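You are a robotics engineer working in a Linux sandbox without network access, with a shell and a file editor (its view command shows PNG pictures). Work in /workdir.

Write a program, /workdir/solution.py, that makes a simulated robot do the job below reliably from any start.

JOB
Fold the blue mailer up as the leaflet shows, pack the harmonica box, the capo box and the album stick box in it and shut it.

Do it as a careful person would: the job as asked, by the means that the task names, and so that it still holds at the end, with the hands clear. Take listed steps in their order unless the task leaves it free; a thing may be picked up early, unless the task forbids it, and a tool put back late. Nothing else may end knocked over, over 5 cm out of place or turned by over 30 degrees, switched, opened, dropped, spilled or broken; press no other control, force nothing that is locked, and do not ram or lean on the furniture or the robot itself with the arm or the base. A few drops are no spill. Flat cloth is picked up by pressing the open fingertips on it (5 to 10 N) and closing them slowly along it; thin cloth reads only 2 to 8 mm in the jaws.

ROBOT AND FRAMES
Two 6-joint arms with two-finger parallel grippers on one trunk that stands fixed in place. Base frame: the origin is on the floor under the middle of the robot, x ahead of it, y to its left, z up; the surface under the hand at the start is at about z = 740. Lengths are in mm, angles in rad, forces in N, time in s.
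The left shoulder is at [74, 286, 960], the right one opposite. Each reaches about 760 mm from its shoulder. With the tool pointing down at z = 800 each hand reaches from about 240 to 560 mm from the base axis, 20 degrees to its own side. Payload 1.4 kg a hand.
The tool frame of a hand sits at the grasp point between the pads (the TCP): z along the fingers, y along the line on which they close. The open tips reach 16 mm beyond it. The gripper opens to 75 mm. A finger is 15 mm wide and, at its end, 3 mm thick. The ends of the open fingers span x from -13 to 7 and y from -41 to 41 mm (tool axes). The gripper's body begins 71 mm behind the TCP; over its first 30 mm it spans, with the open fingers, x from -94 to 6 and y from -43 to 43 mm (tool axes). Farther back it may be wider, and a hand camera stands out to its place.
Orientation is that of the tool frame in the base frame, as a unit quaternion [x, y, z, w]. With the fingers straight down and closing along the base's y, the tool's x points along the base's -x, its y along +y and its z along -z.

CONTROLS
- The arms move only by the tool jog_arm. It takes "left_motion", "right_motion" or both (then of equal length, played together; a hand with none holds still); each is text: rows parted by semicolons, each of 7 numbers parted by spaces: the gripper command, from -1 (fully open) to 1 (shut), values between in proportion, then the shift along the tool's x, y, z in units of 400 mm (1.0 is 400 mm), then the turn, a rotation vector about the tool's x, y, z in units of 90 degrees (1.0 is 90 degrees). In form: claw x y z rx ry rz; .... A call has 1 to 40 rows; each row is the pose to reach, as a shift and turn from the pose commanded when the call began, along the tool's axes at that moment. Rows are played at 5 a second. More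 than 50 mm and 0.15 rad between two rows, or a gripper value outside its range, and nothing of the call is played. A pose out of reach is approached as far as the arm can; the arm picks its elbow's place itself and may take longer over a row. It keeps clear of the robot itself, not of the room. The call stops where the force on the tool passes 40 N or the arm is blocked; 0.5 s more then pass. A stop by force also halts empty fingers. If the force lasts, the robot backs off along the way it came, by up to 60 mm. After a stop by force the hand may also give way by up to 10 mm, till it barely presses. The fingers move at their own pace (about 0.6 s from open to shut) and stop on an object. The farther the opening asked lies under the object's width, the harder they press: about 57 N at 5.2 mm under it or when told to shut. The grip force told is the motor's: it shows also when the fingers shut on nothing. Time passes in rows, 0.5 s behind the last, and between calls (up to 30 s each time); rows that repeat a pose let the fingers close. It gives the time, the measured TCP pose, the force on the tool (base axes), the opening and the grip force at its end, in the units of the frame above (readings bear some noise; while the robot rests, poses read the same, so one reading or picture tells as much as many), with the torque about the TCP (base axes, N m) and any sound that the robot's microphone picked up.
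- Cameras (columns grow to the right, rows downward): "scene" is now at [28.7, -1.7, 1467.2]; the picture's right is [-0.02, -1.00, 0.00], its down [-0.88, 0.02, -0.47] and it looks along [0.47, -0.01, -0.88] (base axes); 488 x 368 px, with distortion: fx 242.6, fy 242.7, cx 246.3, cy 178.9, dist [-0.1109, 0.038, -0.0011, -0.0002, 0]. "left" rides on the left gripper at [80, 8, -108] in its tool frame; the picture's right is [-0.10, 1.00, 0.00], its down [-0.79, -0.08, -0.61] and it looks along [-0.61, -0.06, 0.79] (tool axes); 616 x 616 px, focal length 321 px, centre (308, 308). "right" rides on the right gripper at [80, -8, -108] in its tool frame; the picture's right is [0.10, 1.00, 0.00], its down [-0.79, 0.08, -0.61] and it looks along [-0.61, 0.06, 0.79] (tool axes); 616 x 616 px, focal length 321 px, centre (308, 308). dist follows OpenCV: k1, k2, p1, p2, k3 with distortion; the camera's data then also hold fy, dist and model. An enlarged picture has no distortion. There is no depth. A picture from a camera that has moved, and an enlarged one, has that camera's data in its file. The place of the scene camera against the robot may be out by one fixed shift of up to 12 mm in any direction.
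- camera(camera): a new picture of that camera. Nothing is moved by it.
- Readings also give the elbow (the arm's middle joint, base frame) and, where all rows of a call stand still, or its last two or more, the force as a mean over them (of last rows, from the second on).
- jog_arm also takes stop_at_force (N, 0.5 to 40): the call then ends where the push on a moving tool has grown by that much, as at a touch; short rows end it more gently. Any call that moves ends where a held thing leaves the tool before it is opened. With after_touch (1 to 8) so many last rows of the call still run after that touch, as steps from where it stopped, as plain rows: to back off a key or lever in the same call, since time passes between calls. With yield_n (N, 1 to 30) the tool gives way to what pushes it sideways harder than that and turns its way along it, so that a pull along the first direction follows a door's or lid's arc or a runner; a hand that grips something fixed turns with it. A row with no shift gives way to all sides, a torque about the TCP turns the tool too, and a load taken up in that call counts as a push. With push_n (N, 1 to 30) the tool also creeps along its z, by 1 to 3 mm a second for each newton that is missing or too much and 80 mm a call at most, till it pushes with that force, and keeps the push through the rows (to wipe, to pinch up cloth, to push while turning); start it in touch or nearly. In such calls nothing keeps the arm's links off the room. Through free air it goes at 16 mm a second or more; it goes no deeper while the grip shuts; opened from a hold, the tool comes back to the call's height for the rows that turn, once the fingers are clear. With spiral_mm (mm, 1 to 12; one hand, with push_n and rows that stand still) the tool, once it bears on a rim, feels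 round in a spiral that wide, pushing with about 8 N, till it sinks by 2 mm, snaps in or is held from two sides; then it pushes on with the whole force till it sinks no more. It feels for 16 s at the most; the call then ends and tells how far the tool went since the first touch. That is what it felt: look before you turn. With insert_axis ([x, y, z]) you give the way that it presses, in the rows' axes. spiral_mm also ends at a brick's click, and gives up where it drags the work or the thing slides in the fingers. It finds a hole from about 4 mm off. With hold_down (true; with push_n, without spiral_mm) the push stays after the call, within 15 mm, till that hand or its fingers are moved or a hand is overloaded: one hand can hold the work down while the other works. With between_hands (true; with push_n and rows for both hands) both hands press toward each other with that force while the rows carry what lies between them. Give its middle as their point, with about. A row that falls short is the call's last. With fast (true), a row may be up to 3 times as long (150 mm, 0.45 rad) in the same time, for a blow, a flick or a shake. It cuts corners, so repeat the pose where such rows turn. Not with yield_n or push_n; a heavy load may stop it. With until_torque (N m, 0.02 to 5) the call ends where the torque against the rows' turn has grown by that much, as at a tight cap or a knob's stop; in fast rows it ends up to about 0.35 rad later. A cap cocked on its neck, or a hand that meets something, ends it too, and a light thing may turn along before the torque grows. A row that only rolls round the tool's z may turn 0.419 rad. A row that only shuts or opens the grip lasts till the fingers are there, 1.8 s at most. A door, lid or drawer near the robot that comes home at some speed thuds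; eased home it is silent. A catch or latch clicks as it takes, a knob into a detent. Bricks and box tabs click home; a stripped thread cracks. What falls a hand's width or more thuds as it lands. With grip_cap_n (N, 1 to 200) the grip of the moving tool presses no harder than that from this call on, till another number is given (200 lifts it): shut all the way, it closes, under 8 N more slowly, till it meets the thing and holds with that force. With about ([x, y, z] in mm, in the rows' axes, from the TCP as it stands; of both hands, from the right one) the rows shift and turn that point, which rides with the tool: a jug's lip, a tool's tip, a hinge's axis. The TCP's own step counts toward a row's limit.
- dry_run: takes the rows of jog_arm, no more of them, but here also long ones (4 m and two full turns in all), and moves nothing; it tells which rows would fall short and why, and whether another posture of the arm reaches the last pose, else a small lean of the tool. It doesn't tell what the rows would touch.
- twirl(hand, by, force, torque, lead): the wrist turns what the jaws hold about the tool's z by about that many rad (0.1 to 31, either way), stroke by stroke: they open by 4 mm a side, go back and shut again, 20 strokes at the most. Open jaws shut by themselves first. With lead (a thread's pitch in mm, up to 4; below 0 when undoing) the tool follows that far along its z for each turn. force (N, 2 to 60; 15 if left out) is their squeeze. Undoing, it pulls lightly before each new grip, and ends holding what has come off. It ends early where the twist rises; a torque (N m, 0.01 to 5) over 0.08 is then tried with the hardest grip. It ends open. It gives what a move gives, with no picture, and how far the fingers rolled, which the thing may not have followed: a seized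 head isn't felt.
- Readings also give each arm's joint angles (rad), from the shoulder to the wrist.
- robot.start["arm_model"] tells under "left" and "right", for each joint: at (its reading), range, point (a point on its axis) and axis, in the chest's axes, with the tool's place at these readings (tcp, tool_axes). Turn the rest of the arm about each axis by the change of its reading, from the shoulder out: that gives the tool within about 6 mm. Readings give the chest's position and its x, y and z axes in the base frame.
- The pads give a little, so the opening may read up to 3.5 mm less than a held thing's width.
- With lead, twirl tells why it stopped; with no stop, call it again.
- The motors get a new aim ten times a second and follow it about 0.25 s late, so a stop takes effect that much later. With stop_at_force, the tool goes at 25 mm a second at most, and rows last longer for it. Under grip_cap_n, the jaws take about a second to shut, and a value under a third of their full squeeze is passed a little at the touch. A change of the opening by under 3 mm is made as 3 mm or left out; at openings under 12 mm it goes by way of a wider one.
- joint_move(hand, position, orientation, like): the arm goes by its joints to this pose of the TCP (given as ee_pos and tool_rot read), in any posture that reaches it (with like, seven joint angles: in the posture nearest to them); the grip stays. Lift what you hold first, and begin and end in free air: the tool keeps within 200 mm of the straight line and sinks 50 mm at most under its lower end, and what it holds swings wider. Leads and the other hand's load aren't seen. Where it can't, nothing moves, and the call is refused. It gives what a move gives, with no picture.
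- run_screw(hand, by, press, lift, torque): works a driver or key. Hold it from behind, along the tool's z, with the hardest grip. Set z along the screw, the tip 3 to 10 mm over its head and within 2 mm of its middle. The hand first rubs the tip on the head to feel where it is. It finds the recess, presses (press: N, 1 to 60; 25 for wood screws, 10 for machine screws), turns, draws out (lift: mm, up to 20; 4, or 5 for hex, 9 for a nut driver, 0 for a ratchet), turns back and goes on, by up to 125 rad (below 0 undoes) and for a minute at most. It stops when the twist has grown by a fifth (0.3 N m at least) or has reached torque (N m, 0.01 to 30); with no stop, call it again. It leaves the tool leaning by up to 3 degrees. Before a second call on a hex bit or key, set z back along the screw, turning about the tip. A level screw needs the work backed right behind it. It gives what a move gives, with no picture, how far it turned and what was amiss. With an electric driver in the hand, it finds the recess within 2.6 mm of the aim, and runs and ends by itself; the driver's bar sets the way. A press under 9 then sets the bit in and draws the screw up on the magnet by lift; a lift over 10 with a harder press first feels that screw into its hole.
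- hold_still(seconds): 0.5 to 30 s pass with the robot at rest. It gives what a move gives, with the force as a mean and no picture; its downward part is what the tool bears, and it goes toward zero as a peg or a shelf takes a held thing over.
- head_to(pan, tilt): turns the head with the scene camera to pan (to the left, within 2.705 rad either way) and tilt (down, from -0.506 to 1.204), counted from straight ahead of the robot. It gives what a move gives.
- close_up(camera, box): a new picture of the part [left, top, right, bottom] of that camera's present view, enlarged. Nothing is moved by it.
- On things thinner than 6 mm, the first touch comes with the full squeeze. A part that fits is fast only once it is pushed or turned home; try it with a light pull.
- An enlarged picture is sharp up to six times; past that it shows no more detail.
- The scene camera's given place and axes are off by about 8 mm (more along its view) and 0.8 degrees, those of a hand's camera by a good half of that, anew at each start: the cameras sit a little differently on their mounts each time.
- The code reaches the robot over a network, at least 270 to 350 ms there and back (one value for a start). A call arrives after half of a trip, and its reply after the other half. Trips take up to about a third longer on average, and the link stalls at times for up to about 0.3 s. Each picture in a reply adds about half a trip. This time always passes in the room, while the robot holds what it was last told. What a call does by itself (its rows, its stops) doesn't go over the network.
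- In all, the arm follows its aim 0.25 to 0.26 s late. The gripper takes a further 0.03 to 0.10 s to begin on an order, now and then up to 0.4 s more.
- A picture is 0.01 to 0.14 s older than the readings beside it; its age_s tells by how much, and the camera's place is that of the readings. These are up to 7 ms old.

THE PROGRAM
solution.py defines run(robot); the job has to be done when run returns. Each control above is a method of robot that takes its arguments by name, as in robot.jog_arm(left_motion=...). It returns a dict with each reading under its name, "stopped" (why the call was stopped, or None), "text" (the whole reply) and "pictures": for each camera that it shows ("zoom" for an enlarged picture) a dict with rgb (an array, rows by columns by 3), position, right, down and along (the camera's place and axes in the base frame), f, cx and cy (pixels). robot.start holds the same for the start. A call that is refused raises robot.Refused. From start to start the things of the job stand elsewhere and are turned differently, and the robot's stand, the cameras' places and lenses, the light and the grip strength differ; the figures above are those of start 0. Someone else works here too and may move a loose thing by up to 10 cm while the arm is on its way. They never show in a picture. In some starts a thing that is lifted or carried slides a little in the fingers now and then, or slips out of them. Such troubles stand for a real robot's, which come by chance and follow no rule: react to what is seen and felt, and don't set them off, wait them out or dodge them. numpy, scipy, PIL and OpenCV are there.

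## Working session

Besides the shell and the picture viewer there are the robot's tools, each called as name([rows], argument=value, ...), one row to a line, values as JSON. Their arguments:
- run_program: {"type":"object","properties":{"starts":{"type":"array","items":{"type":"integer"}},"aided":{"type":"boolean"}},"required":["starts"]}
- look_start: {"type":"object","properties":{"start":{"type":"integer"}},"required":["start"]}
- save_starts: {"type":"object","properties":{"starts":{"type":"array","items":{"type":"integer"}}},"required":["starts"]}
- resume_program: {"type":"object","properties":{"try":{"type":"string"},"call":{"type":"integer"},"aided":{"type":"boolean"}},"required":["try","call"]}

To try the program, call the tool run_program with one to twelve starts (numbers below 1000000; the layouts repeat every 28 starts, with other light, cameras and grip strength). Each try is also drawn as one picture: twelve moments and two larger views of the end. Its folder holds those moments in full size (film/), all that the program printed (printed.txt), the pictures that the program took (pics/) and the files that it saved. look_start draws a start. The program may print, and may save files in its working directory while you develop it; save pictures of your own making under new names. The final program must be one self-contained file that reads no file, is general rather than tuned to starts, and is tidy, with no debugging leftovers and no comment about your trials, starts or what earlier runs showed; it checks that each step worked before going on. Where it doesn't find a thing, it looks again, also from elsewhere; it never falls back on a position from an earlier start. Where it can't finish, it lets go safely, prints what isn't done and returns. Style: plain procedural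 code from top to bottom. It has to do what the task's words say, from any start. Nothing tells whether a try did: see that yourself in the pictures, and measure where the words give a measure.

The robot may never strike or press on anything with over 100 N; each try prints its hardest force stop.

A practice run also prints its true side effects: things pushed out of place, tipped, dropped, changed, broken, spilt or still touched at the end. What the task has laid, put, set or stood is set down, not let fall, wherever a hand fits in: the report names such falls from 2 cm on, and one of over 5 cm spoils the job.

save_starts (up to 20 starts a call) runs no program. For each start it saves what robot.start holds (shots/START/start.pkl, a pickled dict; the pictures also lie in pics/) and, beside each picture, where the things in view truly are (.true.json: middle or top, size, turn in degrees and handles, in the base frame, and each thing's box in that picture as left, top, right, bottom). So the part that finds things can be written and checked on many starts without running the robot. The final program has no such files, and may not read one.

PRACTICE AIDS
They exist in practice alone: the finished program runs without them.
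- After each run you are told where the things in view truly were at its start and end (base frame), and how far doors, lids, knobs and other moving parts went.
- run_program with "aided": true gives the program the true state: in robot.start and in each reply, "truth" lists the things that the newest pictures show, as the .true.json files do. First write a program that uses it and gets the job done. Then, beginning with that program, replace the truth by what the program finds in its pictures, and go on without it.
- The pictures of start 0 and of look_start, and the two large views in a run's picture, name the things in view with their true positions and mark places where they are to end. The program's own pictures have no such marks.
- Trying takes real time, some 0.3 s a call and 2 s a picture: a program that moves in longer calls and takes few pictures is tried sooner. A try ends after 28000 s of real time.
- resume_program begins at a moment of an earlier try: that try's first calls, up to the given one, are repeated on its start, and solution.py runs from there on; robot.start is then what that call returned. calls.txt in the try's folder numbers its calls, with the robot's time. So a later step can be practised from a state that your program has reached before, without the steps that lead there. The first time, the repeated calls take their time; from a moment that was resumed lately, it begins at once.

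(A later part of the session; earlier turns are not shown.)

```bash
cd /workdir && cat src/a_arm.py
```

```text
"""Fold the blue mailer, pack the three boxes and shut it.

Lengths are in mm and angles in degrees unless a name says otherwise.  The mailer's
frame has its origin on the table under the middle of the floor panel, u to the
right along its long side, v toward its back wall and z up.
"""
import cv2
import numpy as np
from scipy.ndimage import map_coordinates
from scipy.optimize import least_squares
from scipy.spatial.transform import Rotation

TABLE = 740.0
HANDS = ("left", "right")
JOINTS = [0, 1, 3, 4, 5, 6]
OPEN = 75.0
TIP = np.array([1.0, 0.0, 16.0])
PALM = np.array([6.0, 0.0, -71.0])
UP = np.array([0.0, 0.0, 1.0])
STIFFNESS = np.array([80.0, 80.0, 80.0, 12.0, 12.0, 12.0])  # N m per rad
STATE = {}


class Trouble(Exception):
    """A step of the job could not be done."""


# ---------------------------------------------------------------- geometry

def unit(v):
    v = np.asarray(v, float)
    return v / np.linalg.norm(v)


def spin(vector):
    """Rotation matrix of a rotation vector in radians."""
    return cv2.Rodrigues(np.asarray(vector, float))[0]


def spin_of(matrix):
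    """Rotation vector of a rotation matrix."""
    return Rotation.from_matrix(matrix).as_rotvec()


def turn(axis, degrees):
    return spin(unit(axis) * np.radians(degrees))


def sin(degrees):
    return np.sin(np.radians(degrees))


def cos(degrees):
    return np.cos(np.radians(degrees))


def axes(pointing, closing):
    """Tool axes with the fingers along `pointing` and the jaws closing along `closing`."""
    z = unit(pointing)
    y = unit(np.asarray(closing, float) - z * np.dot(closing, z))
    return np.column_stack([np.cross(y, z), y, z])


# ---------------------------------------------------------------- the arms

def call(name, **arguments):
    reply = getattr(STATE["robot"], name)(**arguments)
    if "left_ee_pos" in reply:
        STATE["reading"] = reply
    return reply


def joints(hand):
    return np.array(STATE["reading"][hand + "_joint angles"])[JOINTS]


def opening(hand):
    return STATE["reading"][hand + "_opening"]


def set_up_arm(hand, start):
    model = start["arm_model"][hand]
    chest = np.array(start["chest position"])
    axis = np.array(model["axis"])[JOINTS]
    arm = STATE[hand] = {
        "at": np.array(model["at"])[JOINTS],
        "range": np.array(model["range"])[JOINTS],
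        "point": np.array(model["point"])[JOINTS] + chest,
        "axis": axis / np.linalg.norm(axis, axis=1)[:, None],
        "tcp": np.array(model["tcp"]) + chest,
        "tool": Rotation.from_matrix(np.array(model["tool_axes"]).T).as_matrix(),
        "errors": np.zeros(18),
        "play": np.array([4, 19, 11, 13, 12, 10]) / 1000,
        "bias": np.zeros(6),
        "way": np.zeros(6),
        "grip": OPEN,
        "force": np.zeros(3),
        "lags": [],
    }
    arm["goal"] = joints(hand)
    arm["sent"] = joints(hand)


def chain(hand, q):
    """Tool pose, joint points and joint axes as the motors' readings give them."""
    arm = STATE[hand]
    rotation, shift, points, directions = np.eye(3), np.zeros(3), [], []
    for point, axis, angle in zip(arm["point"], arm["axis"], q - arm["at"]):
        points.append(rotation @ point + shift)
        directions.append(rotation @ axis)
        step = spin(axis * angle)
        shift = shift + rotation @ (point - step @ point)
        rotation = rotation @ step
    return rotation @ arm["tcp"] + shift, rotation @ arm["tool"], np.array(points), np.array(directions)


def true_chain(hand, q, errors=None):
    """The same with the arm's calibrated joint offsets and mounting error."""
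    errors = STATE[hand]["errors"] if errors is None else errors
    p, tool, points, directions = chain(hand, q + errors[:6])
    lean, foot = spin(errors[9:12]), points[0]
    return (lean @ (p - foot) + foot + errors[6:9], lean @ tool,
            (points - foot) @ lean.T + foot + errors[6:9], directions @ lean.T)


def pose(hand):
    """Where the tool is now."""
    return true_chain(hand, joints(hand))[:2]


def aim(hand):
    """Where the tool was last asked to be."""
    return true_chain(hand, STATE[hand]["goal"])[:2]


def solve(hand, p, tool, q=None, margin=0.04):
    """Joint angles for a tool pose, and by how many mm they miss it."""
    limits = STATE[hand]["range"]
    low, high = limits[:, 0] + margin, limits[:, 1] - margin
    if q is None:
        q = np.array([0.0, 0.7, 1.2, 0.8, 1.57, 0.0])
    for _ in range(40):
        at, now, points, directions = true_chain(hand, q)
        miss = np.r_[p - at, 100 * spin_of(tool @ now.T)]
        if np.linalg.norm(miss) < 0.05:
            break
        jacobian = np.vstack([np.cross(directions, at - points).T, 100 * directions.T])
        step = np.linalg.solve(jacobian.T @ jacobian + 20 * np.eye(6), jacobian.T @ miss)
        free = ~(((q <= low) & (step < 0)) | ((q >= high) & (step > 0)))
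        if not free.all():
            jacobian = jacobian * free
            step = np.linalg.solve(jacobian.T @ jacobian + 20 * np.eye(6), jacobian.T @ miss)
        if np.abs(step).max() < 1e-4:
            break
        q = np.clip(q + step * min(1, 0.4 / np.abs(step).max()), low, high)
    return q, np.linalg.norm(miss)


def swing(hand, q):
    """Go by the joints; this also tells the robot's own aim afresh."""
    arm = STATE[hand]
    p, tool = chain(hand, q)[:2]
    call("joint_move", hand=hand, position=p.tolist(),
         orientation=Rotation.from_matrix(tool).as_quat().tolist(), like=np.insert(q, 2, 0).tolist())
    arm.update(goal=q.copy(), sent=q.copy(), way=np.zeros(6), force=np.zeros(3))


def take_up_aims(reply, moving):
    """After a call that was cut short, start afresh from where the arms are."""
    for hand in HANDS:
        if "commanded pose is now the measured one" in reply["text"]:
            STATE[hand].update(sent=joints(hand), way=np.zeros(6))
            if hand in moving:
                STATE[hand].update(goal=joints(hand), force=np.zeros(3))
        elif hand in moving:
            swing(hand, joints(hand))


def send(rows, **options):
    """Play rows of (joint angles, opening) for one hand or both; True if all were played."""
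    count = len(next(iter(rows.values())))
    for first in range(0, count, 40):
        motions = {}
        for hand, part in rows.items():
            p0, tool0 = chain(hand, STATE[hand]["sent"])[:2]
            lines = []
            for q, grip in part[first:first + 40]:
                p, tool = chain(hand, q)[:2]
                row = [1 - 2 * grip / OPEN, *(tool0.T @ (p - p0) / 400), *(spin_of(tool0.T @ tool) / (np.pi / 2))]
                lines.append(" ".join("%.5f" % x for x in row))
            motions[hand + "_motion"] = ";".join(lines)
            STATE[hand].update(sent=q, grip=grip)
        reply = call("jog_arm", **motions, **options)
        if reply["stopped"] or "out of reach" in reply["text"]:
            take_up_aims(reply, rows)
            return False
    return True


def levers(hand, q):
    """How far the point that presses goes for each radian of each joint, and the joints' axes."""
    p, tool, points, directions = true_chain(hand, q)
    return np.cross(directions, p + tool @ STATE[hand].get("presses with", TIP) - points), directions


def strain(hand, q, force):
    """How far the joints' aims must lie beyond them for the fingertips to give this force.

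    The force is cut down where the tool would trail its aim so far that the arm counts as blocked.
    """
    if not force.any():
        return np.zeros(6)
    lever, directions = levers(hand, q)
    give = lever @ force / 1000 / STIFFNESS
    return give * min(1, 0.27 / np.linalg.norm(give @ directions))


def play(paths, rest=2, **options):
    """Follow paths of (joint angles, opening, force), leading each joint by its friction play."""
    aims = {}
    for hand, path in paths.items():
        arm = STATE[hand]
        aims[hand] = [(arm["sent"], arm["grip"])]
        for q, grip, force in path:
            way = np.clip(arm["way"] + (q - arm["goal"]) / 0.002, -1, 1)
            led = q + strain(hand, q, force) + way * arm["play"] + arm["bias"]
            aims[hand].append((np.clip(led, arm["range"][:, 0] + 0.01, arm["range"][:, 1] - 0.01), grip))
            arm.update(goal=q, way=way, force=force)
    rows = {hand: [] for hand in paths}
    for k in range(1, len(next(iter(aims.values())))):
        parts = 1
        for hand in paths:
            (p0, tool0), (p1, tool1) = (chain(hand, aims[hand][i][0])[:2] for i in (k - 1, k))
            need = max(np.linalg.norm(p1 - p0) / 46, np.linalg.norm(spin_of(tool0.T @ tool1)) / 0.14)
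            parts = max(parts, int(np.ceil(need)))
        for hand in paths:
            (q0, _), (q1, grip) = aims[hand][k - 1:k + 1]
            rows[hand] += [(q0 + (q1 - q0) * (i + 1) / parts, grip) for i in range(parts)]
    return send({hand: part + part[-1:] * rest for hand, part in rows.items()}, **options)


def move(left=None, right=None, step=35.0, rest=2, **options):
    """Go in straight lines through waypoints (place, axes, opening, force); None keeps a value."""
    ways = {hand: way if isinstance(way, list) else [way]
            for hand, way in zip(HANDS, (left, right)) if way is not None}
    last = {hand: (*aim(hand), STATE[hand]["grip"], STATE[hand]["force"]) for hand in ways}
    angles = {hand: STATE[hand]["goal"] for hand in ways}
    paths = {hand: [] for hand in ways}
    for k in range(max(len(way) for way in ways.values())):
        ahead, count = {}, 1
        for hand, way in ways.items():
            given = (*way[min(k, len(way) - 1)], None, None, None)
            ahead[hand] = [old if new is None else new for old, new in zip(last[hand], given)]
            shift = np.linalg.norm(ahead[hand][0] - last[hand][0])
            twist = np.linalg.norm(spin_of(last[hand][1].T @ ahead[hand][1]))
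            press = np.linalg.norm(ahead[hand][3] - last[hand][3])
            count = max(count, int(np.ceil(max(shift / step, twist / 0.115, press / 4) - 0.02)))
        for hand in ways:
            (p0, tool0, _, force0), (p1, tool1, grip, force1) = last[hand], ahead[hand]
            twist = spin_of(tool0.T @ tool1)
            for share in np.arange(1, count + 1) / count:
                angles[hand], miss = solve(hand, p0 + (p1 - p0) * share, tool0 @ spin(twist * share), angles[hand])
                STATE["miss"] = max(STATE.get("miss", 0), miss)
                paths[hand].append((angles[hand], min(grip, OPEN), force0 + (force1 - force0) * share))
        last = ahead
    return play(paths, rest, **options)


def lack(hand):
    """How far the fingertips are short of their aim."""
    (p, tool), (p_aim, tool_aim) = pose(hand), aim(hand)
    return p_aim - p + (tool_aim - tool) @ TIP


def follow(most=8.0, level=False, **ways):
    """Go through waypoints against a resistance, adding the force that it turns out to need.

    `most` limits that force; with `level` the push downward is left as it is given.
    """
    mask = np.array([1, 1, not level])
    extra = {hand: np.zeros(3) for hand in ways}
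    for stage in zip(*ways.values()):
        if not move(**{hand: (*w[:3], w[3] + extra[hand]) for hand, w in zip(ways, stage)}, step=14, rest=1):
            return False
        for hand in ways:
            lever = levers(hand, STATE[hand]["goal"])[0]
            give = lever.T @ (lever / STIFFNESS[:, None]) / 1000
            extra[hand] += 0.7 * mask * np.linalg.solve(give + 0.5 * np.eye(3), mask * lack(hand))
            extra[hand] *= min(1, most / (np.linalg.norm(extra[hand]) + 1e-9))
    return True


def travel(left=None, right=None, rest=2):
    """Go by the joints to (joint angles, opening), both hands together."""
    goals = {hand: goal for hand, goal in zip(HANDS, (left, right)) if goal is not None}
    count = 1 + int(max(np.abs(q - STATE[hand]["goal"]).max() for hand, (q, _) in goals.items()) / 0.09)
    return play({hand: [(STATE[hand]["goal"] + (q - STATE[hand]["goal"]) * (i + 1) / count, grip, np.zeros(3))
                        for i in range(count)] for hand, (q, grip) in goals.items()}, rest)


def settle(*hands, within=1.0, tries=3):
    """In free air, work off what the tools still lack of their aims."""
    for _ in range(tries):
        rows = {}
        for hand in hands:
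            arm = STATE[hand]
            (p, tool), (p_aim, tool_aim) = pose(hand), aim(hand)
            if np.linalg.norm(p - p_aim) < within and np.linalg.norm(spin_of(tool.T @ tool_aim)) < 0.02 * within:
                continue
            lack = arm["goal"] - joints(hand)
            way = np.where(np.abs(lack) > 0.0012, np.sign(lack), arm["way"])
            onward = way * arm["way"] > 0.5
            led = np.where(onward, arm["sent"] + lack * (np.abs(lack) > 0.0012),
                           arm["goal"] + 0.9 * way * arm["play"] + arm["bias"])
            arm["way"] = way
            led = arm["sent"] + np.clip(led - arm["sent"], -0.04, 0.04)
            rows[hand] = [(np.clip(led, arm["range"][:, 0] + 0.01, arm["range"][:, 1] - 0.01), arm["grip"])] * 2
        if not rows:
            return
        send(rows)


def note_lag(hand):
    """Learn the joints' friction play from where a free move has come to rest."""
    arm = STATE[hand]
    arm["lags"].append((arm["way"].copy(), arm["sent"] - joints(hand)))
    way, lag = (np.array(column) for column in zip(*arm["lags"]))
    for j in range(6):
        used = np.abs(way[:, j]) > 0.99
        rows = np.vstack([np.column_stack([way[used, j], np.ones(used.sum())]), [[0.5, 0], [0, 0.7]]])
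        fit = np.linalg.lstsq(rows, np.r_[lag[used, j], 0.5 * arm["play"][j], 0], rcond=None)[0]
        arm["play"][j], arm["bias"][j] = np.clip(fit, [0, -0.012], [0.04, 0.012])


def park_angles(hand):
    return np.array([-0.65, 0.15, 1.6, 1.3, 1.57, -0.5])
```

```bash
cd /workdir && cat src/ab_card.py src/b_see.py
```

```text
# ---------------------------------------------------------------- the mailer

CARD = 2.8
SIDE_OF = {"left": -1, "right": 1}


def card_panels():
    """Each panel's parent, a point on its crease, the way out from it and its outline on the flat blank."""
    panels = {
        "floor": (None, None, None, [(-103.3, -59), (103.3, -59), (103.3, 59), (-103.3, 59)]),
        "front": ("floor", (0, -59), (0, -1), [(-100.5, -131.8), (100.5, -131.8), (100.5, -59), (-100.5, -59)]),
        "back": ("floor", (0, 59), (0, 1), [(-100.5, 59), (100.5, 59), (100.5, 131.8), (-100.5, 131.8)]),
        "lid": ("back", (0, 131.8), (0, 1), [(-92.3, 131.8), (92.3, 131.8), (92.3, 245.5), (-92.3, 245.5)]),
        "flap": ("lid", (0, 245.5), (0, 1), [(-87.2, 245.5), (87.2, 245.5), (87.2, 289), (81, 304.5), (65, 310.9),
                                             (-65, 310.9), (-81, 304.5), (-87.2, 289)]),
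    }
    for side, s in SIDE_OF.items():
        def mirrored(outline, t=1):
            return [(s * u, t * v) for u, v in outline][::s * t]

        ear = [(100, 62), (151, 62), (154.4, 66), (154.4, 114.2), (130, 127.9), (100, 130)]
        wing = [(92.1, 133.5), (110, 137.8), (125.8, 146.5), (135.9, 155.2), (145.6, 166.6), (155, 181.6), (155, 215.7),
                (92.1, 238.4)]
        panels.update({
            side + " front ear": ("front", (s * 100, -95), (s, 0), mirrored(ear, -1)),
            side + " back ear": ("back", (s * 100, 95), (s, 0), mirrored(ear)),
            side + " outer": ("floor", (s * 103.3, 0), (s, 0),
                              mirrored([(103.3, -60.2), (176.4, -60.2), (176.4, 60.2), (103.3, 60.2)])),
            side + " top": (side + " outer", (s * 176.4, 0), (s, 0),
                            mirrored([(176.4, -56.3), (183.2, -56), (183.2, 56), (176.4, 56.3)])),
            side + " inner": (side + " top", (s * 183.2, 0), (s, 0),
                              mirrored([(183.2, -56), (253.3, -53), (253.3, 53), (183.2, 56)])),
            side + " wing": ("lid", (s * 92.1, 190), (s, 0), mirrored(wing)),
        })
    return panels


PANELS = card_panels()


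def folded(name, points, folds):
    """Where points (u, v, height over the mid-plane) of a panel of the flat blank lie with these folds made."""
    points = np.asarray(points, float)
    while name != "floor":
        parent, crease, out, _ = PANELS[name]
        crease = np.array([*crease, 0.0])
        points = (points - crease) @ turn([out[1], -out[0], 0], folds.get(name, 0.0)).T + crease
        name = parent
    return points + CARD / 2 * UP


# ---------------------------------------------------------------- cameras

# Free edges of the flat blank's right half, as runs of (u, v) with the card on their left.
BLANK_EDGES = [
    [(11, -131.8), (100.5, -131.8)],
    [(100.5, -130), (130, -127.7), (154.4, -114), (154.4, -66)],
    [(156, -60.2), (176.6, -60.2)],
    [(176.6, -56.3), (253.3, -53), (253.3, -43)],
    [(253.3, -18), (253.3, 18)],
    [(253.3, 43), (253.3, 53), (176.6, 56.4)],
    [(176.6, 60.3), (156, 60.3)],
    [(154.4, 66), (154.4, 114.3), (130, 128.1), (115, 129.4)],
    [(125.8, 145.2), (135.9, 154.2), (145.6, 166.6), (155, 181.6), (155, 215.7), (92.3, 238.4)],
    [(87.2, 247), (87.2, 288)],
    [(64, 310.9), (0, 310.9)],
]
CAMERA_AT = {"left": np.array([80.0, 8.0, -108.0]), "right": np.array([80.0, -8.0, -108.0])}


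def view_of(picture):
    """A camera as a dict with its place, its axes as columns, and its lens."""
    view = {key: picture[key] for key in ("rgb", "f", "cx", "cy", "fy", "dist") if key in picture}
    columns = np.column_stack([picture["right"], picture["down"], picture["along"]])
    view.update(at=np.array(picture["position"], float), axes=Rotation.from_matrix(columns).as_matrix())
    return view


def project(view, points):
    x, y, depth = ((np.atleast_2d(points) - view["at"]) @ view["axes"]).T
    depth = np.maximum(depth, 1e-3)
    x, y = x / depth, y / depth
    if "dist" in view:
        k1, k2, p1, p2, k3 = view["dist"]
        r2 = x * x + y * y
        scale = 1 + k1 * r2 + k2 * r2 ** 2 + k3 * r2 ** 3
        x, y = (x * scale + 2 * p1 * x * y + p2 * (r2 + 2 * x * x),
                y * scale + p1 * (r2 + 2 * y * y) + 2 * p2 * x * y)
    return np.column_stack([view["cx"] + view["f"] * x, view["cy"] + view.get("fy", view["f"]) * y])


def nudged(view, change):
    return dict(view, at=view["at"] + change[:3], axes=spin(change[3:]) @ view["axes"])


def scene_view(points=None):
    """A picture of the scene camera, enlarged round these points if any are given."""
    if points is None:
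        picture = call("camera", camera="scene")["pictures"]["scene"]
    else:
        pixels = project(STATE["scene"], points)
        low, high = pixels.min(0) - 4, pixels.max(0) + 4
        size = STATE["scene_size"]
        half = np.clip(((high - low) / size).max(), 1 / 6, 1) * size / 2
        middle = np.clip((low + high) / 2, half, size - half)
        box = np.round(np.r_[middle - half, middle + half]).astype(int)
        picture = call("close_up", camera="scene", box=box.tolist())["pictures"]["zoom"]
    return dict(view_of(picture), at=STATE["scene"]["at"], axes=STATE["scene"]["axes"])


def hand_camera(hand, q, errors=None):
    """Place and axes of a hand's camera at these joint angles."""
    errors = STATE[hand]["errors"] if errors is None else errors
    p, tool = true_chain(hand, q, errors)[:2]
    at, looks = STATE[hand]["camera"]
    return p + tool @ (at + errors[12:15]), tool @ spin(errors[15:18]) @ looks


def hand_view(hand):
    view = view_of(call("camera", camera=hand)["pictures"][hand])
    view["at"], view["axes"] = hand_camera(hand, joints(hand))
    view["hand"], view["joints"], view["opening"] = hand, joints(hand), opening(hand)
    return view


def blueness(rgb):
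    soft = cv2.GaussianBlur(rgb.astype(np.float32), (0, 0), 0.8)
    return (soft[..., 2] - soft[..., 0]) / (soft[..., 2] + soft[..., 0] + 12), soft[..., 0]


def from_above(view, image, height, corner, size, grain):
    """An image laid out on a level plane: rows along x and columns along y from `corner`."""
    x, y = np.meshgrid(corner[0] + grain * np.arange(size[0]), corner[1] + grain * np.arange(size[1]), indexing="ij")
    pixels = project(view, np.column_stack([x.ravel(), y.ravel(), np.full(x.size, height)])) - 0.5
    pixels = pixels.reshape(*size, 2).astype(np.float32)
    return cv2.remap(image, pixels[..., 0], pixels[..., 1], cv2.INTER_LINEAR)


def place(points):
    """From the mailer's frame to the room."""
    x, y, yaw = STATE["mailer"]
    return np.asarray(points, float) @ turn(UP, yaw).T + [x, y, TABLE]


def heading(directions):
    """Directions from the mailer's frame to the room."""
    return np.asarray(directions, float) @ turn(UP, STATE["mailer"][2]).T


def blank_outline():
    points, outward = [], []
    for run in BLANK_EDGES:
        for a, b in zip(np.array(run[:-1], float), np.array(run[1:], float)):
            along = unit(b - a)
            for distance in np.arange(2.5, np.linalg.norm(b - a) - 2.4, 4):
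                u, v = a + distance * along
                points += [(u, v, CARD), (-u, v, CARD)]
                outward += [(along[1], -along[0], 0), (-along[1], -along[0], 0)]
    return np.array(points), np.array(outward)


def find_blank(view):
    """Set the mailer's pose to where the blank's shape best covers the blue; gives the share covered."""
    grain, corner, size = 4.0, np.array([-100.0, -800.0]), (300, 400)
    blue = from_above(view, (blueness(view["rgb"])[0] > 0).astype(np.float32), TABLE + CARD, corner, size, grain)
    half = np.array([point for run in BLANK_EDGES for point in run], float)
    shape = np.vstack([half, half[::-1] * [-1, 1]])
    best = (-1, None)
    for yaw in np.arange(-180, 180, 3.0):
        stamp = np.zeros((171, 171), np.float32)
        corners = (shape @ turn(UP, yaw)[:2, :2].T / grain + 85)[:, ::-1]
        cv2.fillPoly(stamp, [np.round(corners * 16).astype(np.int32)], 1.0, shift=4)
        cover = cv2.filter2D(blue, -1, stamp / stamp.sum(), borderType=cv2.BORDER_CONSTANT)
        cell = np.unravel_index(cover.argmax(), size)
        if cover[cell] > best[0]:
            best = (cover[cell], np.r_[corner + grain * np.array(cell), yaw])
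    STATE["mailer"] = best[1]
    return best[0]


def blue_edges(view, points, outward, maps, reach):
    """Near each outline point, the pixel where blue card gives way to the table."""
    pixels = project(view, points)
    along = project(view, points + 0.5 * np.cross(UP, outward)) - pixels
    normal = np.column_stack([along[:, 1], -along[:, 0]])
    normal /= np.linalg.norm(normal, axis=1)[:, None] + 1e-9
    normal *= np.sign(((project(view, points + 0.5 * outward) - pixels) * normal).sum(1))[:, None]
    steps = np.arange(-reach - 4, reach + 4.01, 0.5)
    grid = pixels[:, None] + steps[None, :, None] * normal[:, None] - 0.5
    blue, red = (map_coordinates(m, [grid[..., 1], grid[..., 0]], order=1, cval=np.nan) for m in maps)
    border = (blue[:, :-16] > 0) & (blue[:, 16:] < -0.2) & (red[:, 16:] > np.maximum(1.5 * red[:, :-16], 40))
    slope = np.nan_to_num(blue[:, 7:-9] - blue[:, 9:-7])
    score = slope * border * (1 - 0.3 * np.abs(steps[8:-8]) / max(reach, 30))
    each, peak = np.arange(len(points)), np.clip(score.argmax(1), 1, score.shape[1] - 2)
    before, top, after = (slope[each, peak + i] for i in (-1, 0, 1))
    offset = steps[8:-8][peak] + 0.5 * np.clip(0.5 * (after - before) / np.maximum(2 * top - before - after, 1e-6), -1, 1)
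    return pixels + offset[:, None] * normal, normal, score[each, peak] > 0.02


def camera_on_blank(view, reaches):
    """The camera's pose from the flat blank's outline, with the fit's weight matrix; None if it fails."""
    points, outward = blank_outline()
    points, outward, maps = place(points), heading(outward), blueness(view["rgb"])
    for reach in reaches:
        found, normal, good = blue_edges(view, points, outward, maps, reach)
        if good.sum() < 50:
            return None

        def gaps(change):
            return ((project(nudged(view, change), points[good]) - found[good]) * normal[good]).sum(1)

        change = np.zeros(6)
        for k in range(6):
            gap = gaps(change)
            slopes = np.column_stack([(gaps(change + d) - gap) / d.sum() for d in np.diag([0.1] * 3 + [1e-4] * 3)])
            weight = 1 / (1 + (gap / max(0.7, reach / (3 + 2 * k))) ** 2)
            firmness = slopes.T @ (slopes * weight[:, None])
            change -= np.linalg.solve(firmness + reach * np.diag([0.01] * 3 + [10] * 3), slopes.T @ (weight * gap))
        gap = gaps(change)
        view = nudged(view, change)
    if (np.abs(gap) < 1.2).sum() < max(60, 0.75 * len(gap)):
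        return None
    return dict(view, firmness=firmness)


def fit_arm(hand, sights):
    """Joint offsets, mounting error and camera error that explain the camera poses seen."""
    spread = np.r_[[0.02, 0.025, 0.025, 0.06, 0.04, 0.03], [15, 12, 6], [0.008, 0.008, 0.015], [6] * 3, [0.007] * 3]
    usual = np.r_[np.zeros(10), -0.012, np.zeros(7)]
    floor = np.diag([0.4] * 3 + [0.002] * 3) ** 2
    whiten = [np.linalg.inv(np.linalg.cholesky(2 * np.linalg.inv(s["firmness"]) + floor)) for s in sights]

    def misfit(scaled):
        errors, rows = usual + scaled * spread, [scaled]
        for sight, weight in zip(sights, whiten):
            at, looks = hand_camera(hand, sight["joints"], errors)
            rows.append(weight @ np.r_[at - sight["at"], spin_of(looks @ sight["axes"].T)])
        return np.concatenate(rows)

    fit = least_squares(misfit, (STATE[hand]["errors"] - usual) / spread, loss="soft_l1", f_scale=2.0, max_nfev=30)
    STATE[hand]["errors"] = usual + fit.x * spread
    return np.abs(fit.fun[18:]).reshape(-1, 6).max(1)


def calibrate_arm(hand):
    """Look at the flat blank from several sides and fit the arm's errors to the pictures."""
    side = 1 if hand == "right" else -1
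    foot = STATE[hand]["point"][0]
    sights = []
    # tip place in the mailer's frame, lean outward and inward from the shoulder, roll
    for u, v, z, out, inward, roll in (
            (60, 40, 190, 0, 0, 0), (150, 40, 110, 10, 30, -60), (20, -10, 100, 35, 10, 0), (-30, 60, 120, 15, -25, 60),
            (60, 150, 110, 5, 0, -75), (130, 10, 90, -15, 35, 10), (40, 40, 130, 30, 20, 70), (80, 60, 90, 10, -20, -20),
            (100, 0, 160, 10, 0, 30), (0, 100, 160, 25, 10, -30), (120, 100, 150, 20, 0, 0)):
        p = place([side * u, v, z])
        p[0] = max(p[0], 290)
        ahead = unit((p - foot) * [1, 1, 0])
        across = np.cross(UP, ahead)
        for extra in (0, 10, 20, 30, 40):
            tool = (turn(across, -out - extra) @ turn(ahead, side * inward) @ axes(-UP, across) @ turn(UP, side * roll))
            q, miss = solve(hand, p, tool, margin=0.15)
            if miss < 1:
                break
        if miss > 1 or not travel(**{hand: (q, 0.0)}, rest=4):
            continue
        note_lag(hand)
        sight = camera_on_blank(hand_view(hand), (45, 45, 25, 12, 6, 3, 3) if len(sights) < 3 else (25, 12, 6, 3, 3))
        if sight is not None:
            sights.append(sight)
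            misfits = fit_arm(hand, sights)
        if len(sights) >= 8:
            break
    return len(sights) >= 5 and np.median(misfits) < 2.5 and (misfits > 5).sum() <= 1


def calibrate_scene():
    """Find the blank and set the scene camera's pose by its outline."""
    STATE["scene"] = view_of(call("camera", camera="scene")["pictures"]["scene"])
    STATE["scene_size"] = np.array(STATE["scene"]["rgb"].shape[1::-1], float)
    if find_blank(STATE["scene"]) < 0.6:
        return False
    outline = place(blank_outline()[0])
    view = camera_on_blank(scene_view(outline + 0.08 * (outline - outline.mean(0))), (14, 8, 4, 3, 3))
    if view is None:
        return False
    STATE["scene"].update(at=view["at"], axes=view["axes"])
    return True


def begin(robot):
    STATE.clear()
    STATE.update(robot=robot, reading=robot.start)
    for hand in HANDS:
        set_up_arm(hand, robot.start)
        view = view_of(robot.start["pictures"][hand])
        p, tool = pose(hand)
        STATE[hand]["camera"] = (CAMERA_AT[hand], tool.T @ view["axes"])
        swing(hand, park_angles(hand))


def survey():
    """Find the blank and calibrate the cameras and arms on it."""
    for _ in range(3):
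        if not calibrate_scene():
            continue
        for hand in HANDS[::-1]:
            good = calibrate_arm(hand)
            move(**{hand: (aim(hand)[0] + 60 * UP,)}, rest=0)
            travel(**{hand: (park_angles(hand), 0.0)})
            if not good:
                break
        else:
            return
    raise Trouble("the flat mailer was not found")
```

```bash
cd /workdir && cat src/bb_look.py src/c_hands.py dbg.py build.py tv.py
```

```text
# ---------------------------------------------------------------- seeing how far the mailer is folded

def cut_edges(name):
    """For each edge of a panel's outline, whether it is cut and not a crease."""
    outline = np.array(PANELS[name][3], float)
    cut = np.ones(len(outline), bool)
    for other, (parent, crease, out, _) in PANELS.items():
        if parent is not None and name in (parent, other):
            on = np.abs((outline - crease) @ out) < 2.8
            cut &= ~(on & np.roll(on, -1))
    return cut


CUT = {name: cut_edges(name) for name in PANELS}
FACES = {name: np.array([[(u, v, h) for u, v in panel[3]] for h in (-CARD / 2, CARD / 2)]) for name, panel in PANELS.items()}


def fixed_point(pixels):
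    return np.round(np.clip(pixels - 0.5, -2000, 2000) * 16).astype(np.int32)


def paint(view, folds):
    """How blue the picture would be with the mailer at its pose and these folds."""
    drawn = []
    for name in PANELS:
        side = name.split()[0]
        if (name.endswith("ear") and folds.get(side + " top", 0) > 80
                or (name.endswith("wing") or name == "flap") and folds.get("lid", 0) > 80):
            continue
        faces = place(folded(name, FACES[name], folds))
        far = np.linalg.norm(faces.mean(1) - view["at"], axis=1)
        drawn.append((far[0] + 500 * (faces[..., 2].max() < TABLE + 8), name, faces, far.argmin()))
    image = np.zeros(view["rgb"].shape[:2], np.uint8)
    for _, name, faces, near in sorted(drawn, key=lambda entry: -entry[0]):
        corners = fixed_point(project(view, faces.reshape(-1, 3))).reshape(2, -1, 2)
        for k, cut in enumerate(CUT[name]):
            quad = corners[[0, 0, 1, 1], np.array([k, k + 1, k + 1, k]) % len(CUT[name])]
            cv2.fillConvexPoly(image, quad, 30 if cut else 255, cv2.LINE_AA, 4)
        cv2.fillConvexPoly(image, corners[near], 255, cv2.LINE_AA, 4)
    return image.astype(np.float32) / 255


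def arm_balls(hand, q, grip):
    """Centres and radii of balls that cover an arm from its shoulder to the fingertips."""
    p, tool, points, directions = true_chain(hand, q)
    wrist = p + tool @ [-44, 0, -166]
    rods = [(points[1], points[2], 45), (points[2], points[3], 50), (points[3], wrist, 36),
            (wrist, wrist + 70 * directions[4], 36), (wrist, p + tool @ [-44, 0, -100], 34)]
    for s in (-1, 1):
        tip = [1, s * (grip / 2 + 1), 12]
        rods += [(p + tool @ a, p + tool @ b, r) for a, b, r in (
            (tip, [0, s * (grip / 2 + 14), -62], 9), (tip, [-70, s * (grip / 2 + 12), -62], 9),
            ([-22, s * (grip / 2 + 8), -36], [-30, s * (grip / 2 + 10), -62], 18),
            ([-10, s * 32, -79], [-80, s * 32, -79], 22))]
    rods += [(p + tool @ [0, 0, -128], p + tool @ [80, 0, -128], 10), (p + tool @ [92, -6, -125], p + tool @ [92, 6, -125], 22)]
    balls = [(*(a + (b - a) * share), r) for a, b, r in rods
             for share in np.linspace(0, 1, 2 + int(np.linalg.norm(b - a) / r))]
    return np.array(balls)[:, :3], np.array(balls)[:, 3]


def clear_of_arms(view):
    """1 where the picture shows neither an arm nor other blue things, else 0."""
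    size = view["rgb"].shape[1::-1]
    rays = np.dstack([*np.meshgrid(*((np.arange(n) + 0.5 - view[c]) / view["f"] for n, c in zip(size, ("cx", "cy")))),
                      np.ones(size[::-1])])
    pixels = project(STATE["scene"], view["at"] + rays.reshape(-1, 3) @ view["axes"].T).reshape(*size[::-1], 2)
    mask = cv2.remap(STATE["plain"], pixels.astype(np.float32) - 0.5, None, cv2.INTER_NEAREST)
    for hand in HANDS:
        centres, radii = arm_balls(hand, joints(hand), opening(hand))
        depths = (centres - view["at"]) @ view["axes"][:, 2]
        for pixel, radius, depth in zip(fixed_point(project(view, centres)), radii, depths):
            cv2.circle(mask, pixel.tolist(), int(16 * (radius + 7) * view["f"] / max(depth, 100)), 0, -1, shift=4)
    return mask.astype(np.float32)


def card_likeness(view):
    low, high = STATE["tones"]
    return np.clip((blueness(view["rgb"])[0] - low) / (high - low), 0, 1)


def fit_mailer(view, ranges, slack):
    """Fit the pose and the folds named in `ranges` to a picture; gives the mismatch in mm along the outline.

    Each range is (lowest, highest) angle to be tried; `slack` is how many mm the pose may be off.
    """
    seen, weight = card_likeness(view), clear_of_arms(view)
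    folds, names = STATE["folds"], list(ranges)
    scale = view["f"] / np.linalg.norm(place([0, 0, 0]) - view["at"])
    start = np.r_[STATE["mailer"], [folds.get(name, 0.0) for name in names]]

    def gaps(values, blur):
        STATE["mailer"] = values[:3]
        folds.update(zip(names, values[3:]))
        return cv2.GaussianBlur((paint(view, folds) - seen) * weight, (0, 0), blur * scale)[::2, ::2].ravel()

    def refine(values, blurs):
        steps = np.r_[0.7, 0.7, 0.4, np.ones(len(names))]
        spread = np.r_[slack, slack, slack / 2, [(high - low) / 2 + 2 for low, high in ranges.values()]]
        for blur in blurs:
            gap = gaps(values, blur)
            slopes = np.array([(gaps(values + d, blur) - gaps(values - d, blur)) / (2 * d.sum()) for d in np.diag(steps)])
            prior = 0.3 / spread ** 2
            values = values - np.linalg.solve(slopes @ slopes.T + np.diag(prior), slopes @ gap + prior * (values - start))
        return values

    def scan(values, blur):
        for k, (low, high) in enumerate(ranges.values(), 3):
            trials = np.tile(values, (2 + int((high - low) / 3), 1))
            trials[:, k] = np.linspace(low, high, len(trials))
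            values = min([values, *trials], key=lambda trial: (gaps(trial, blur) ** 2).sum())
            start[k] = values[k]
        return values

    values = refine(scan(start.copy(), 3), (max(slack / 3, 3), max(slack / 5, 2.5), 2))
    values = refine(scan(values, 1.5), (1.5, 1, 1))
    gaps(values, 1)
    model = paint(view, folds)
    rim = cv2.morphologyEx(model, cv2.MORPH_GRADIENT, np.ones((3, 3))) * weight
    wrong = cv2.erode((np.abs(model - seen) > 0.6) * weight, np.ones((3, 3)))
    return 2 * wrong.sum() / (rim.sum() + 1) / scale


# ---------------------------------------------------------------- hand work on the mailer

CREEP = 1.12  # how much farther sliding fingertips go than the card under them


def at(point, lean, grip=0.0, finger=0, force=(0, 0, 0), mirror=1):
    """A waypoint with a fingertip at a point of the mailer's frame.

    `lean` is (camera, tilt, pitch): the azimuth of the hand's camera side, the fingers' tilt from
    straight down toward a quarter turn left of it, and their pitch away from it.  `finger` is 0 for
    the middle between the tips, else +1 for the finger that a positive tilt lowers or -1 for the other.
    """
    camera, tilt, pitch = lean
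    flip = np.array([mirror, 1, 1])
    x = heading(flip * [cos(camera), sin(camera), 0])
    tool = np.column_stack([x, np.cross(-UP, x), -UP]) @ turn([1, 0, 0], mirror * tilt) @ turn([0, 1, 0], -pitch)
    tip = TIP + [0, mirror * finger * (grip / 2 + 1), 0]
    return place(flip * point) - tool @ tip, tool, grip, heading(flip * force)


def raised(waypoint, height):
    return waypoint[0] + height * UP, waypoint[1], waypoint[2], np.zeros(3)


def angles_for(hand, waypoint):
    q, miss = solve(hand, *waypoint[:2])
    if miss > 8:
        raise Trouble(f"a place is out of the {hand} hand's reach")
    return q, waypoint[2]


def go_to(**waypoints):
    travel(**{hand: angles_for(hand, waypoint) for hand, waypoint in waypoints.items()}, rest=0)


def rise(*hands, height=90):
    """Take the pressure off and go straight up."""
    move(**{hand: [raised((*aim(hand), None), 0), raised((*aim(hand), None), height)] for hand in hands}, rest=0)


def park(*hands):
    travel(**{hand: (park_angles(hand), 0.0) for hand in hands})


def bear_down(newtons, height=90, **waypoints):
    """Come down from above and press the fingertips on these places."""
    go_to(**{hand: raised(w, height) for hand, w in waypoints.items()})
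    move(**{hand: raised(w, 9) for hand, w in waypoints.items()})
    settle(*waypoints, within=1.5)
    move(**{hand: [w, (*w[:3], -newtons * UP)] for hand, w in waypoints.items()})


def reaching(hand, spot):
    """A waypoint with the shut fingers on a spot of the room, leaning outward as far as the reach needs."""
    away = (spot - STATE[hand]["point"][0]) * [1, 1, 0]
    across = np.cross(UP, unit(away))
    tool = turn(across, -np.interp(np.linalg.norm(away), [400, 540, 600], [0, 28, 44])) @ axes(-UP, across)
    return spot - tool @ TIP, tool, 0.0, np.zeros(3)


def along_slide(goal, what, beyond=CREEP):
    """What a function gives at each stage of a slide of the mailer to a new pose."""
    start = np.array(STATE["mailer"])
    stages = []
    for share in np.linspace(0, beyond, 2 + int(max(np.abs(goal - start) * [1, 1, 3]) / 20)):
        STATE["mailer"] = start + (goal - start) * share
        stages.append(what())
    STATE["mailer"] = start
    return stages


def slide(goal, **holds):
    """Press the hands on the mailer, each as its function gives, and slide it to a new pose."""
    ways = {hand: along_slide(goal, hold) for hand, hold in holds.items()}
    bear_down(10, **{hand: way[0] for hand, way in ways.items()})
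    for hand, way in ways.items():
        steps = np.diff([p + tool @ TIP for p, tool, _, _ in way], axis=0)
        ways[hand] = [(*w[:3], 10 * (0.45 * step / max(np.linalg.norm(step), 3) - UP)) for w, step in zip(way[1:], steps)]
    follow(6, True, **{hand: way + way[-1:] for hand, way in ways.items()})
    rise(*ways)


def slide_flat(goal, spots):
    """Slide the flat blank by the two of these spots that the hands reach best."""
    track = np.array(along_slide(goal, lambda: place(spots)))
    cost = {}
    for hand in HANDS:
        reach = np.linalg.norm((track - STATE[hand]["point"][0])[..., :2], axis=2)
        cost[hand] = (np.maximum(reach - 470, 0) + 4 * np.maximum(reach - 580, 0) + 4 * np.maximum(290 - reach, 0)
                      + 4 * np.maximum(290 - track[..., 0], 0)).max(0)
    apart = (track[:, :, None, 1] - track[:, None, :, 1]).min(0)
    total = cost["left"][:, None] + cost["right"] + 4 * np.maximum(150 - apart, 0) + 0.3 * np.maximum(300 - apart, 0)
    left, right = np.unravel_index(total.argmin(), total.shape)
    slide(goal, left=lambda: reaching("left", place(spots[left])), right=lambda: reaching("right", place(spots[right])))


def flip(hand, edge, out, camera, span, top):
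    """Pinch a flat panel between its free edge and its face and roll the hand, so that it keeps a bend."""
    way = np.sign(sin(out - camera))
    outward = np.array([cos(out), sin(out), 0])
    edge = np.array([*edge, CARD])

    def rolled(angle, width, foot, grip, newtons):
        middle = edge - outward * foot + (outward * cos(angle) + UP * sin(angle)) * width / 2
        return at(middle, (camera, way * angle, pitch), grip, force=-newtons * UP)

    for pitch in (0, 10, 20, 30):
        if max(solve(hand, *w[:2])[1] for w in (raised(rolled(0, span, span, 0, 0), 60), rolled(top, span, span, 0, 0))) < 2:
            break
    bear_down(20, 60, **{hand: rolled(-2.4, span + 3, span, span + 3, 0)})
    foot = span - 1.5
    move(**{hand: rolled(-2.4, span, foot, 0.0, 20)}, rest=8, grip_cap_n=12)
    for angle in (4, 20, top):
        move(**{hand: rolled(angle, span, foot, 0.0, 20)}, step=2)
        if opening(hand) < span - 14:
            break
    back = max(angle - 33, -2.4)
    move(**{hand: rolled(back, span, foot, 0.0, 20)}, step=4)
    move(**{hand: rolled(back, span, foot, OPEN, 0)}, rest=4, grip_cap_n=200)
    rise(hand)


def arc(wall, along, radius, angle):
    """A point that swings with a wall of the floor: `along` its crease, `radius` out and `angle` up."""
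    _, crease, out, _ = PANELS[wall]
    out = np.array([*out, 0.0])
    return np.array([*crease, CARD / 2]) + along * np.abs(np.cross(UP, out)) + radius * (out * cos(angle) + UP * sin(angle))


def swung(waypoint, wall, angle):
    """A waypoint carried round a wall's crease as if the hand were fixed to the wall."""
    _, crease, out, _ = PANELS[wall]
    pivot, step = place([*crease, CARD / 2]), turn(heading([out[1], -out[0], 0]), angle)
    return pivot + step @ (waypoint[0] - pivot), step @ waypoint[1], waypoint[2], step @ waypoint[3]


def carry(hand, goal, hold):
    """Grip a panel as the function `hold` gives and move the mailer by it to a new pose."""
    way = along_slide(goal, hold, 1.0)
    move(**{hand: (*way[0][:2], 8.0)})
    move(**{hand: (*way[0][:2], 0.0)}, rest=5, grip_cap_n=20)
    if not 0.8 < opening(hand) < 6:
        raise Trouble("the mailer was not gripped")
    move(**{hand: [(*w[:2], 0.0) for w in way[1:]]}, step=15)
    settle(hand, within=2)
    move(**{hand: (None, None, 30.0)}, rest=3, grip_cap_n=200)
    STATE["mailer"] = goal


# ======== practice only
import pickle, base64, zlib, traceback, time
np.set_printoptions(precision=1, suppress=True, linewidth=220)
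DBG = {'n': 0, 'out': [], 'truth': {}, 'log': [], 'views': []}
_call = call
def say(*a):
    DBG['out'].append(f"[{DBG['n']}] " + ' '.join(('%.1f' % x if isinstance(x, (float, np.floating)) else str(x)) for x in a))
def call(name, **kw):
    r = _call(name, **kw); DBG['n'] += 1
    if r.get('truth'): DBG['truth'] = {t['name']: t for t in r['truth']}
    for l in r['text'].split('\n'):
        if not l.startswith(('left_', 'right_', 'chest', 'head', 'clock', 'taken', 'left joints', 'right joints','stops so far')) and name not in ('close_up', 'camera'): say('  >>', l[:200])
    if r.get('stopped'): say('  >> STOP', r['stopped'])
    DBG['log'].append((DBG['n'], name, {h: (joints(h), STATE[h]['sent'], STATE[h]['goal'], opening(h)) for h in HANDS if h in STATE}, r.get('truth'), STATE.get('mailer')))
    return r
_scene_view, _hand_view = scene_view, hand_view
def keep(v):
    ok, b = cv2.imencode('.png', v['rgb'])
    DBG['views'].append(dict({k: x for k, x in v.items() if k != 'rgb'}, png=b, n=DBG['n'], truth=dict(DBG['truth']), mailer=np.array(STATE.get('mailer', 0)), folds=dict(STATE.get('folds', {})), arms={h: (true_chain(h, joints(h)), opening(h)) for h in HANDS}))
    return v
def scene_view(points=None): return keep(_scene_view(points))
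def hand_view(hand): return keep(_hand_view(hand))
def local(p):
    x, y, yaw = STATE['mailer']; return (np.asarray(p, float) - [x, y, TABLE]) @ turn(UP, yaw)
def true_mailer():
    T = DBG['truth']
    if 'blue mailer' not in T: return None
    b = T['blue mailer']; m = np.array([b['centre'][0], b['centre'][1], b['yaw']])
    if 'true0' not in STATE: STATE['true0'] = (m, np.array(STATE['mailer']))
    t0, m0 = STATE['true0']
    d = turn(UP, m0[2] - t0[2])[:2, :2] @ (m[:2] - t0[:2])
    return np.r_[m0[:2] + d, m0[2] + m[2] - t0[2]]
def ang(only=None):
    T = DBG['truth']; s = ' '.join(f"{k}={t['now']:.0f}" for k, t in sorted((''.join(w[0] for w in n[12:].split()), t) for n, t in T.items() if 'now' in t) if abs(t['now']) > 0.5 and (only is None or k in only))
    m = true_mailer()
    if m is not None:
        b = T['blue mailer']; d = np.r_[local([m[0], m[1], 0])[:2], m[2] - STATE['mailer'][2]]
        if np.abs(d).max() > 1.4 or b['tilt']: s += f" | off {d.round().astype(int)} tilt {b['tilt']} z{b['centre'][2]:.0f}"
    return s
def tip(h):
    p, R = pose(h); return local(p + R @ TIP)
def rp(h, *tag):
    p, R = pose(h); pa, Ra = aim(h); r = STATE['reading']
    F = np.array(r.get(h + '_mean force', r[h + '_ft_force'])) @ turn(UP, STATE['mailer'][2])
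    m = STATE.pop('miss', 0)
    say(*tag, h[0], 'tip', tip(h), 'err', local(p + R @ TIP) - local(pa + Ra @ TIP), 'F', F.round().astype(int), f"op {opening(h):.0f}", ('MISS %.0f' % m) if m > 1 else '', '|', ang())
def mark(name):
    st = {k: v for k, v in STATE.items() if k not in ('robot', 'reading')}
    st['scene'] = {k: v for k, v in st['scene'].items() if k != 'rgb'}
    pickle.dump((DBG['n'], st), open(f'mark_{name}.pkl', 'wb')); say('MARK', name)
def snap(u=0, v=0, z=30, r=130):
    return scene_view(place([[u + a * r, v + b * r * .7, z] for a in (-1, 1) for b in (-1, 1)]))
def run(robot):
    try:
        if RESUME:
            DBG['n'], st = pickle.loads(zlib.decompress(base64.b64decode(RESUME)))
            STATE.clear(); STATE.update(st); STATE.update(robot=robot, reading=robot.start)
            for h in HANDS: STATE[h].setdefault('force',np.zeros(3))
            call('hold_still', seconds=0.5)
        else:
            begin(robot)
        experiment()
    except BaseException:
        say(traceback.format_exc()); print(traceback.format_exc()[-600:])
    finally:
        open('out.txt', 'w').write('\n'.join(DBG['out']) + '\n')
        pickle.dump((DBG['log'], DBG['views']), open('log.pkl', 'wb'))
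def ftip(h,f):
    p,R=pose(h); return local(p+R@(TIP+[0,f*(opening(h)/2+1),0]))
def upd():
    m=true_mailer()
    if m is not None: STATE['mailer']=m
def now(n): return DBG['truth'].get('blue mailer '+n,{}).get('now',-99)
_rise=rise
def rise(*hands,**k):
    if STATE.get('verbose'):
        for h in hands: rp(h,'before rise')
    _rise(*hands,**k)

_lack=lack
def lack(h):
    l=_lack(h)
    if STATE.get('verbose'):
        say('   ',h[0],'tip',tip(h).round().astype(int),'lack',(l@turn(UP,STATE['mailer'][2])).round().astype(int),'ff',STATE[h]['force']@turn(UP,STATE['mailer'][2]),'op %.0f'%opening(h),ang(STATE['verbose']) if h==STATE.get('vh',h) else '')
    return l
FN={'front wall':'front','back wall':'back','lid':'lid','tuck flap':'flap'}
for _s in ('left','right'):
    FN.update({f'{_s} front ear':f'{_s} front ear',f'{_s} back ear':f'{_s} back ear',f'{_s} outer wall':f'{_s} outer',f'{_s} wall top':f'{_s} top',f'{_s} inner wall':f'{_s} inner',f'{_s} lid wing':f'{_s} wing'})
_call2=call
def call(name,**kw):
    r=_call2(name,**kw)
    for t in r.get('truth') or []:
        if 'now' in t and t['name'][12:] in FN: STATE.setdefault('seen',{})[FN[t['name'][12:]]]=t['now']
    return r
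def upd():
    m=true_mailer()
    if m is not None: STATE['mailer']=m
    STATE['folds']=dict(STATE.get('seen',{}))
def need(ok,what):
    if not ok: raise Trouble(what)
def ang(only=None):
    T = DBG['truth']; s = ' '.join(f"{k}={t['now']:.0f}" for k, t in sorted((''.join(w[0] for w in n[12:].split()), t) for n, t in T.items() if 'now' in t) if (abs(t['now']) > 2.5 if only is None else k in only))
    m = true_mailer()
    if m is not None:
        b = T['blue mailer']; d = np.r_[local([m[0], m[1], 0])[:2], m[2] - STATE['mailer'][2]]
        if np.abs(d).max() > 1.9 or b['tilt']: s += f" | off {d.round().astype(int)} tilt {b['tilt']}"
    return s
import sys,glob,pickle,zlib,base64
src=''.join(open(f).read() for f in sorted(glob.glob('/workdir/src/*.py')))
if len(sys.argv)>1 and sys.argv[1]!='final':
    res='None'
    if len(sys.argv)>2:
        d=glob.glob(f'/workdir/runs/{sys.argv[2]}*')[0]
        b=open(f'{d}/mark_{sys.argv[3]}.pkl','rb').read()
        res=repr(base64.b64encode(zlib.compress(b)).decode()); print('try',d.split('/')[-1],'call',pickle.loads(b)[0])
    src+=open('/workdir/dbg.py').read()+f'RESUME={res}\n'+open(sys.argv[1]).read()
open('/workdir/solution.py','w').write(src)
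compile(src,'solution.py','exec')
# vision test on stored views: tv.py run...
from off import *
import off,time
from chk import NAMES
G=off.__dict__
start(0); loadmark('049','box')
t0,m0=STATE['true0']
STATE['plain']=np.ones((368,488),np.uint8); STATE['tones']=(-0.25,0.12)
rng=np.random.default_rng(0); ims=[]
BASE={'050':{f'{s} {n}':90 for s in HANDS for n in ('inner','top','outer','front ear','back ear')}}
BASE['051']=BASE['049']=BASE['050']
for r in sys.argv[1:]:
    L,V=loadrun(r); LL={l[0]:l for l in L}
    for v in V:
        if 'hand' in v or v['n'] not in LL: continue
        folds=dict(BASE.get(r,{})); folds.update(v['folds']); mm=None
        for n,name,a,tr,m in L:
            if n>v['n']: break
            for t in tr or []:
                if 'now' in t and t['name'][12:] in NAMES: folds[NAMES[t['name'][12:]]]=t['now']
                if t['name']=='blue mailer': mm=np.array([*t['centre'][:2],t['yaw']])
        d=turn(UP,m0[2]-t0[2])[:2,:2]@(mm[:2]-t0[:2]); true=np.r_[m0[:2]+d,m0[2]+mm[2]-t0[2]]
        a=LL[v['n']][2]; G['joints']=lambda h:a[h][0]; G['opening']=lambda h:a[h][3]
        names=[k for k in PANELS if abs(folds.get(k,0))>5 and not k.endswith('top') and not (k.split()[0] in HANDS and folds.get(k.split()[0]+' top',0)>80 and 'wing' not in k)]
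        STATE['mailer']=true+rng.normal(size=3)*[5,5,2]; STATE['folds']={k:x+(rng.normal()*8 if k in names else 0) for k,x in folds.items()}
        t=time.time(); q=fit_mailer(v,{k:(max(0,folds[k]-40),folds[k]+20) for k in names},12)
        print(r,v['n'],'%.1fs q=%.2f'%(time.time()-t,q),STATE['mailer']-true,' '.join(f"{''.join(w[0] for w in k.split()) if ' ' in k else k}={folds[k]:.0f}{STATE['folds'][k]-folds[k]:+.1f}" for k in names))
        m=paint(v,STATE['folds']); s=card_likeness(v); w=clear_of_arms(v)
        ims.append(np.hstack([(255*(v['rgb']/255.)**0.7),np.dstack([m*255,s*255,s*w*160+(1-w)*255])]).astype('uint8'))
ims=ims[:8]
while len(ims)%2: ims.append(ims[0]*0)
cv2.imwrite('tmp/m.png',cv2.resize(np.vstack([np.hstack(ims[i:i+2]) for i in range(0,len(ims),2)]),None,fx=0.8,fy=0.8,interpolation=cv2.INTER_AREA)[...,::-1])
```

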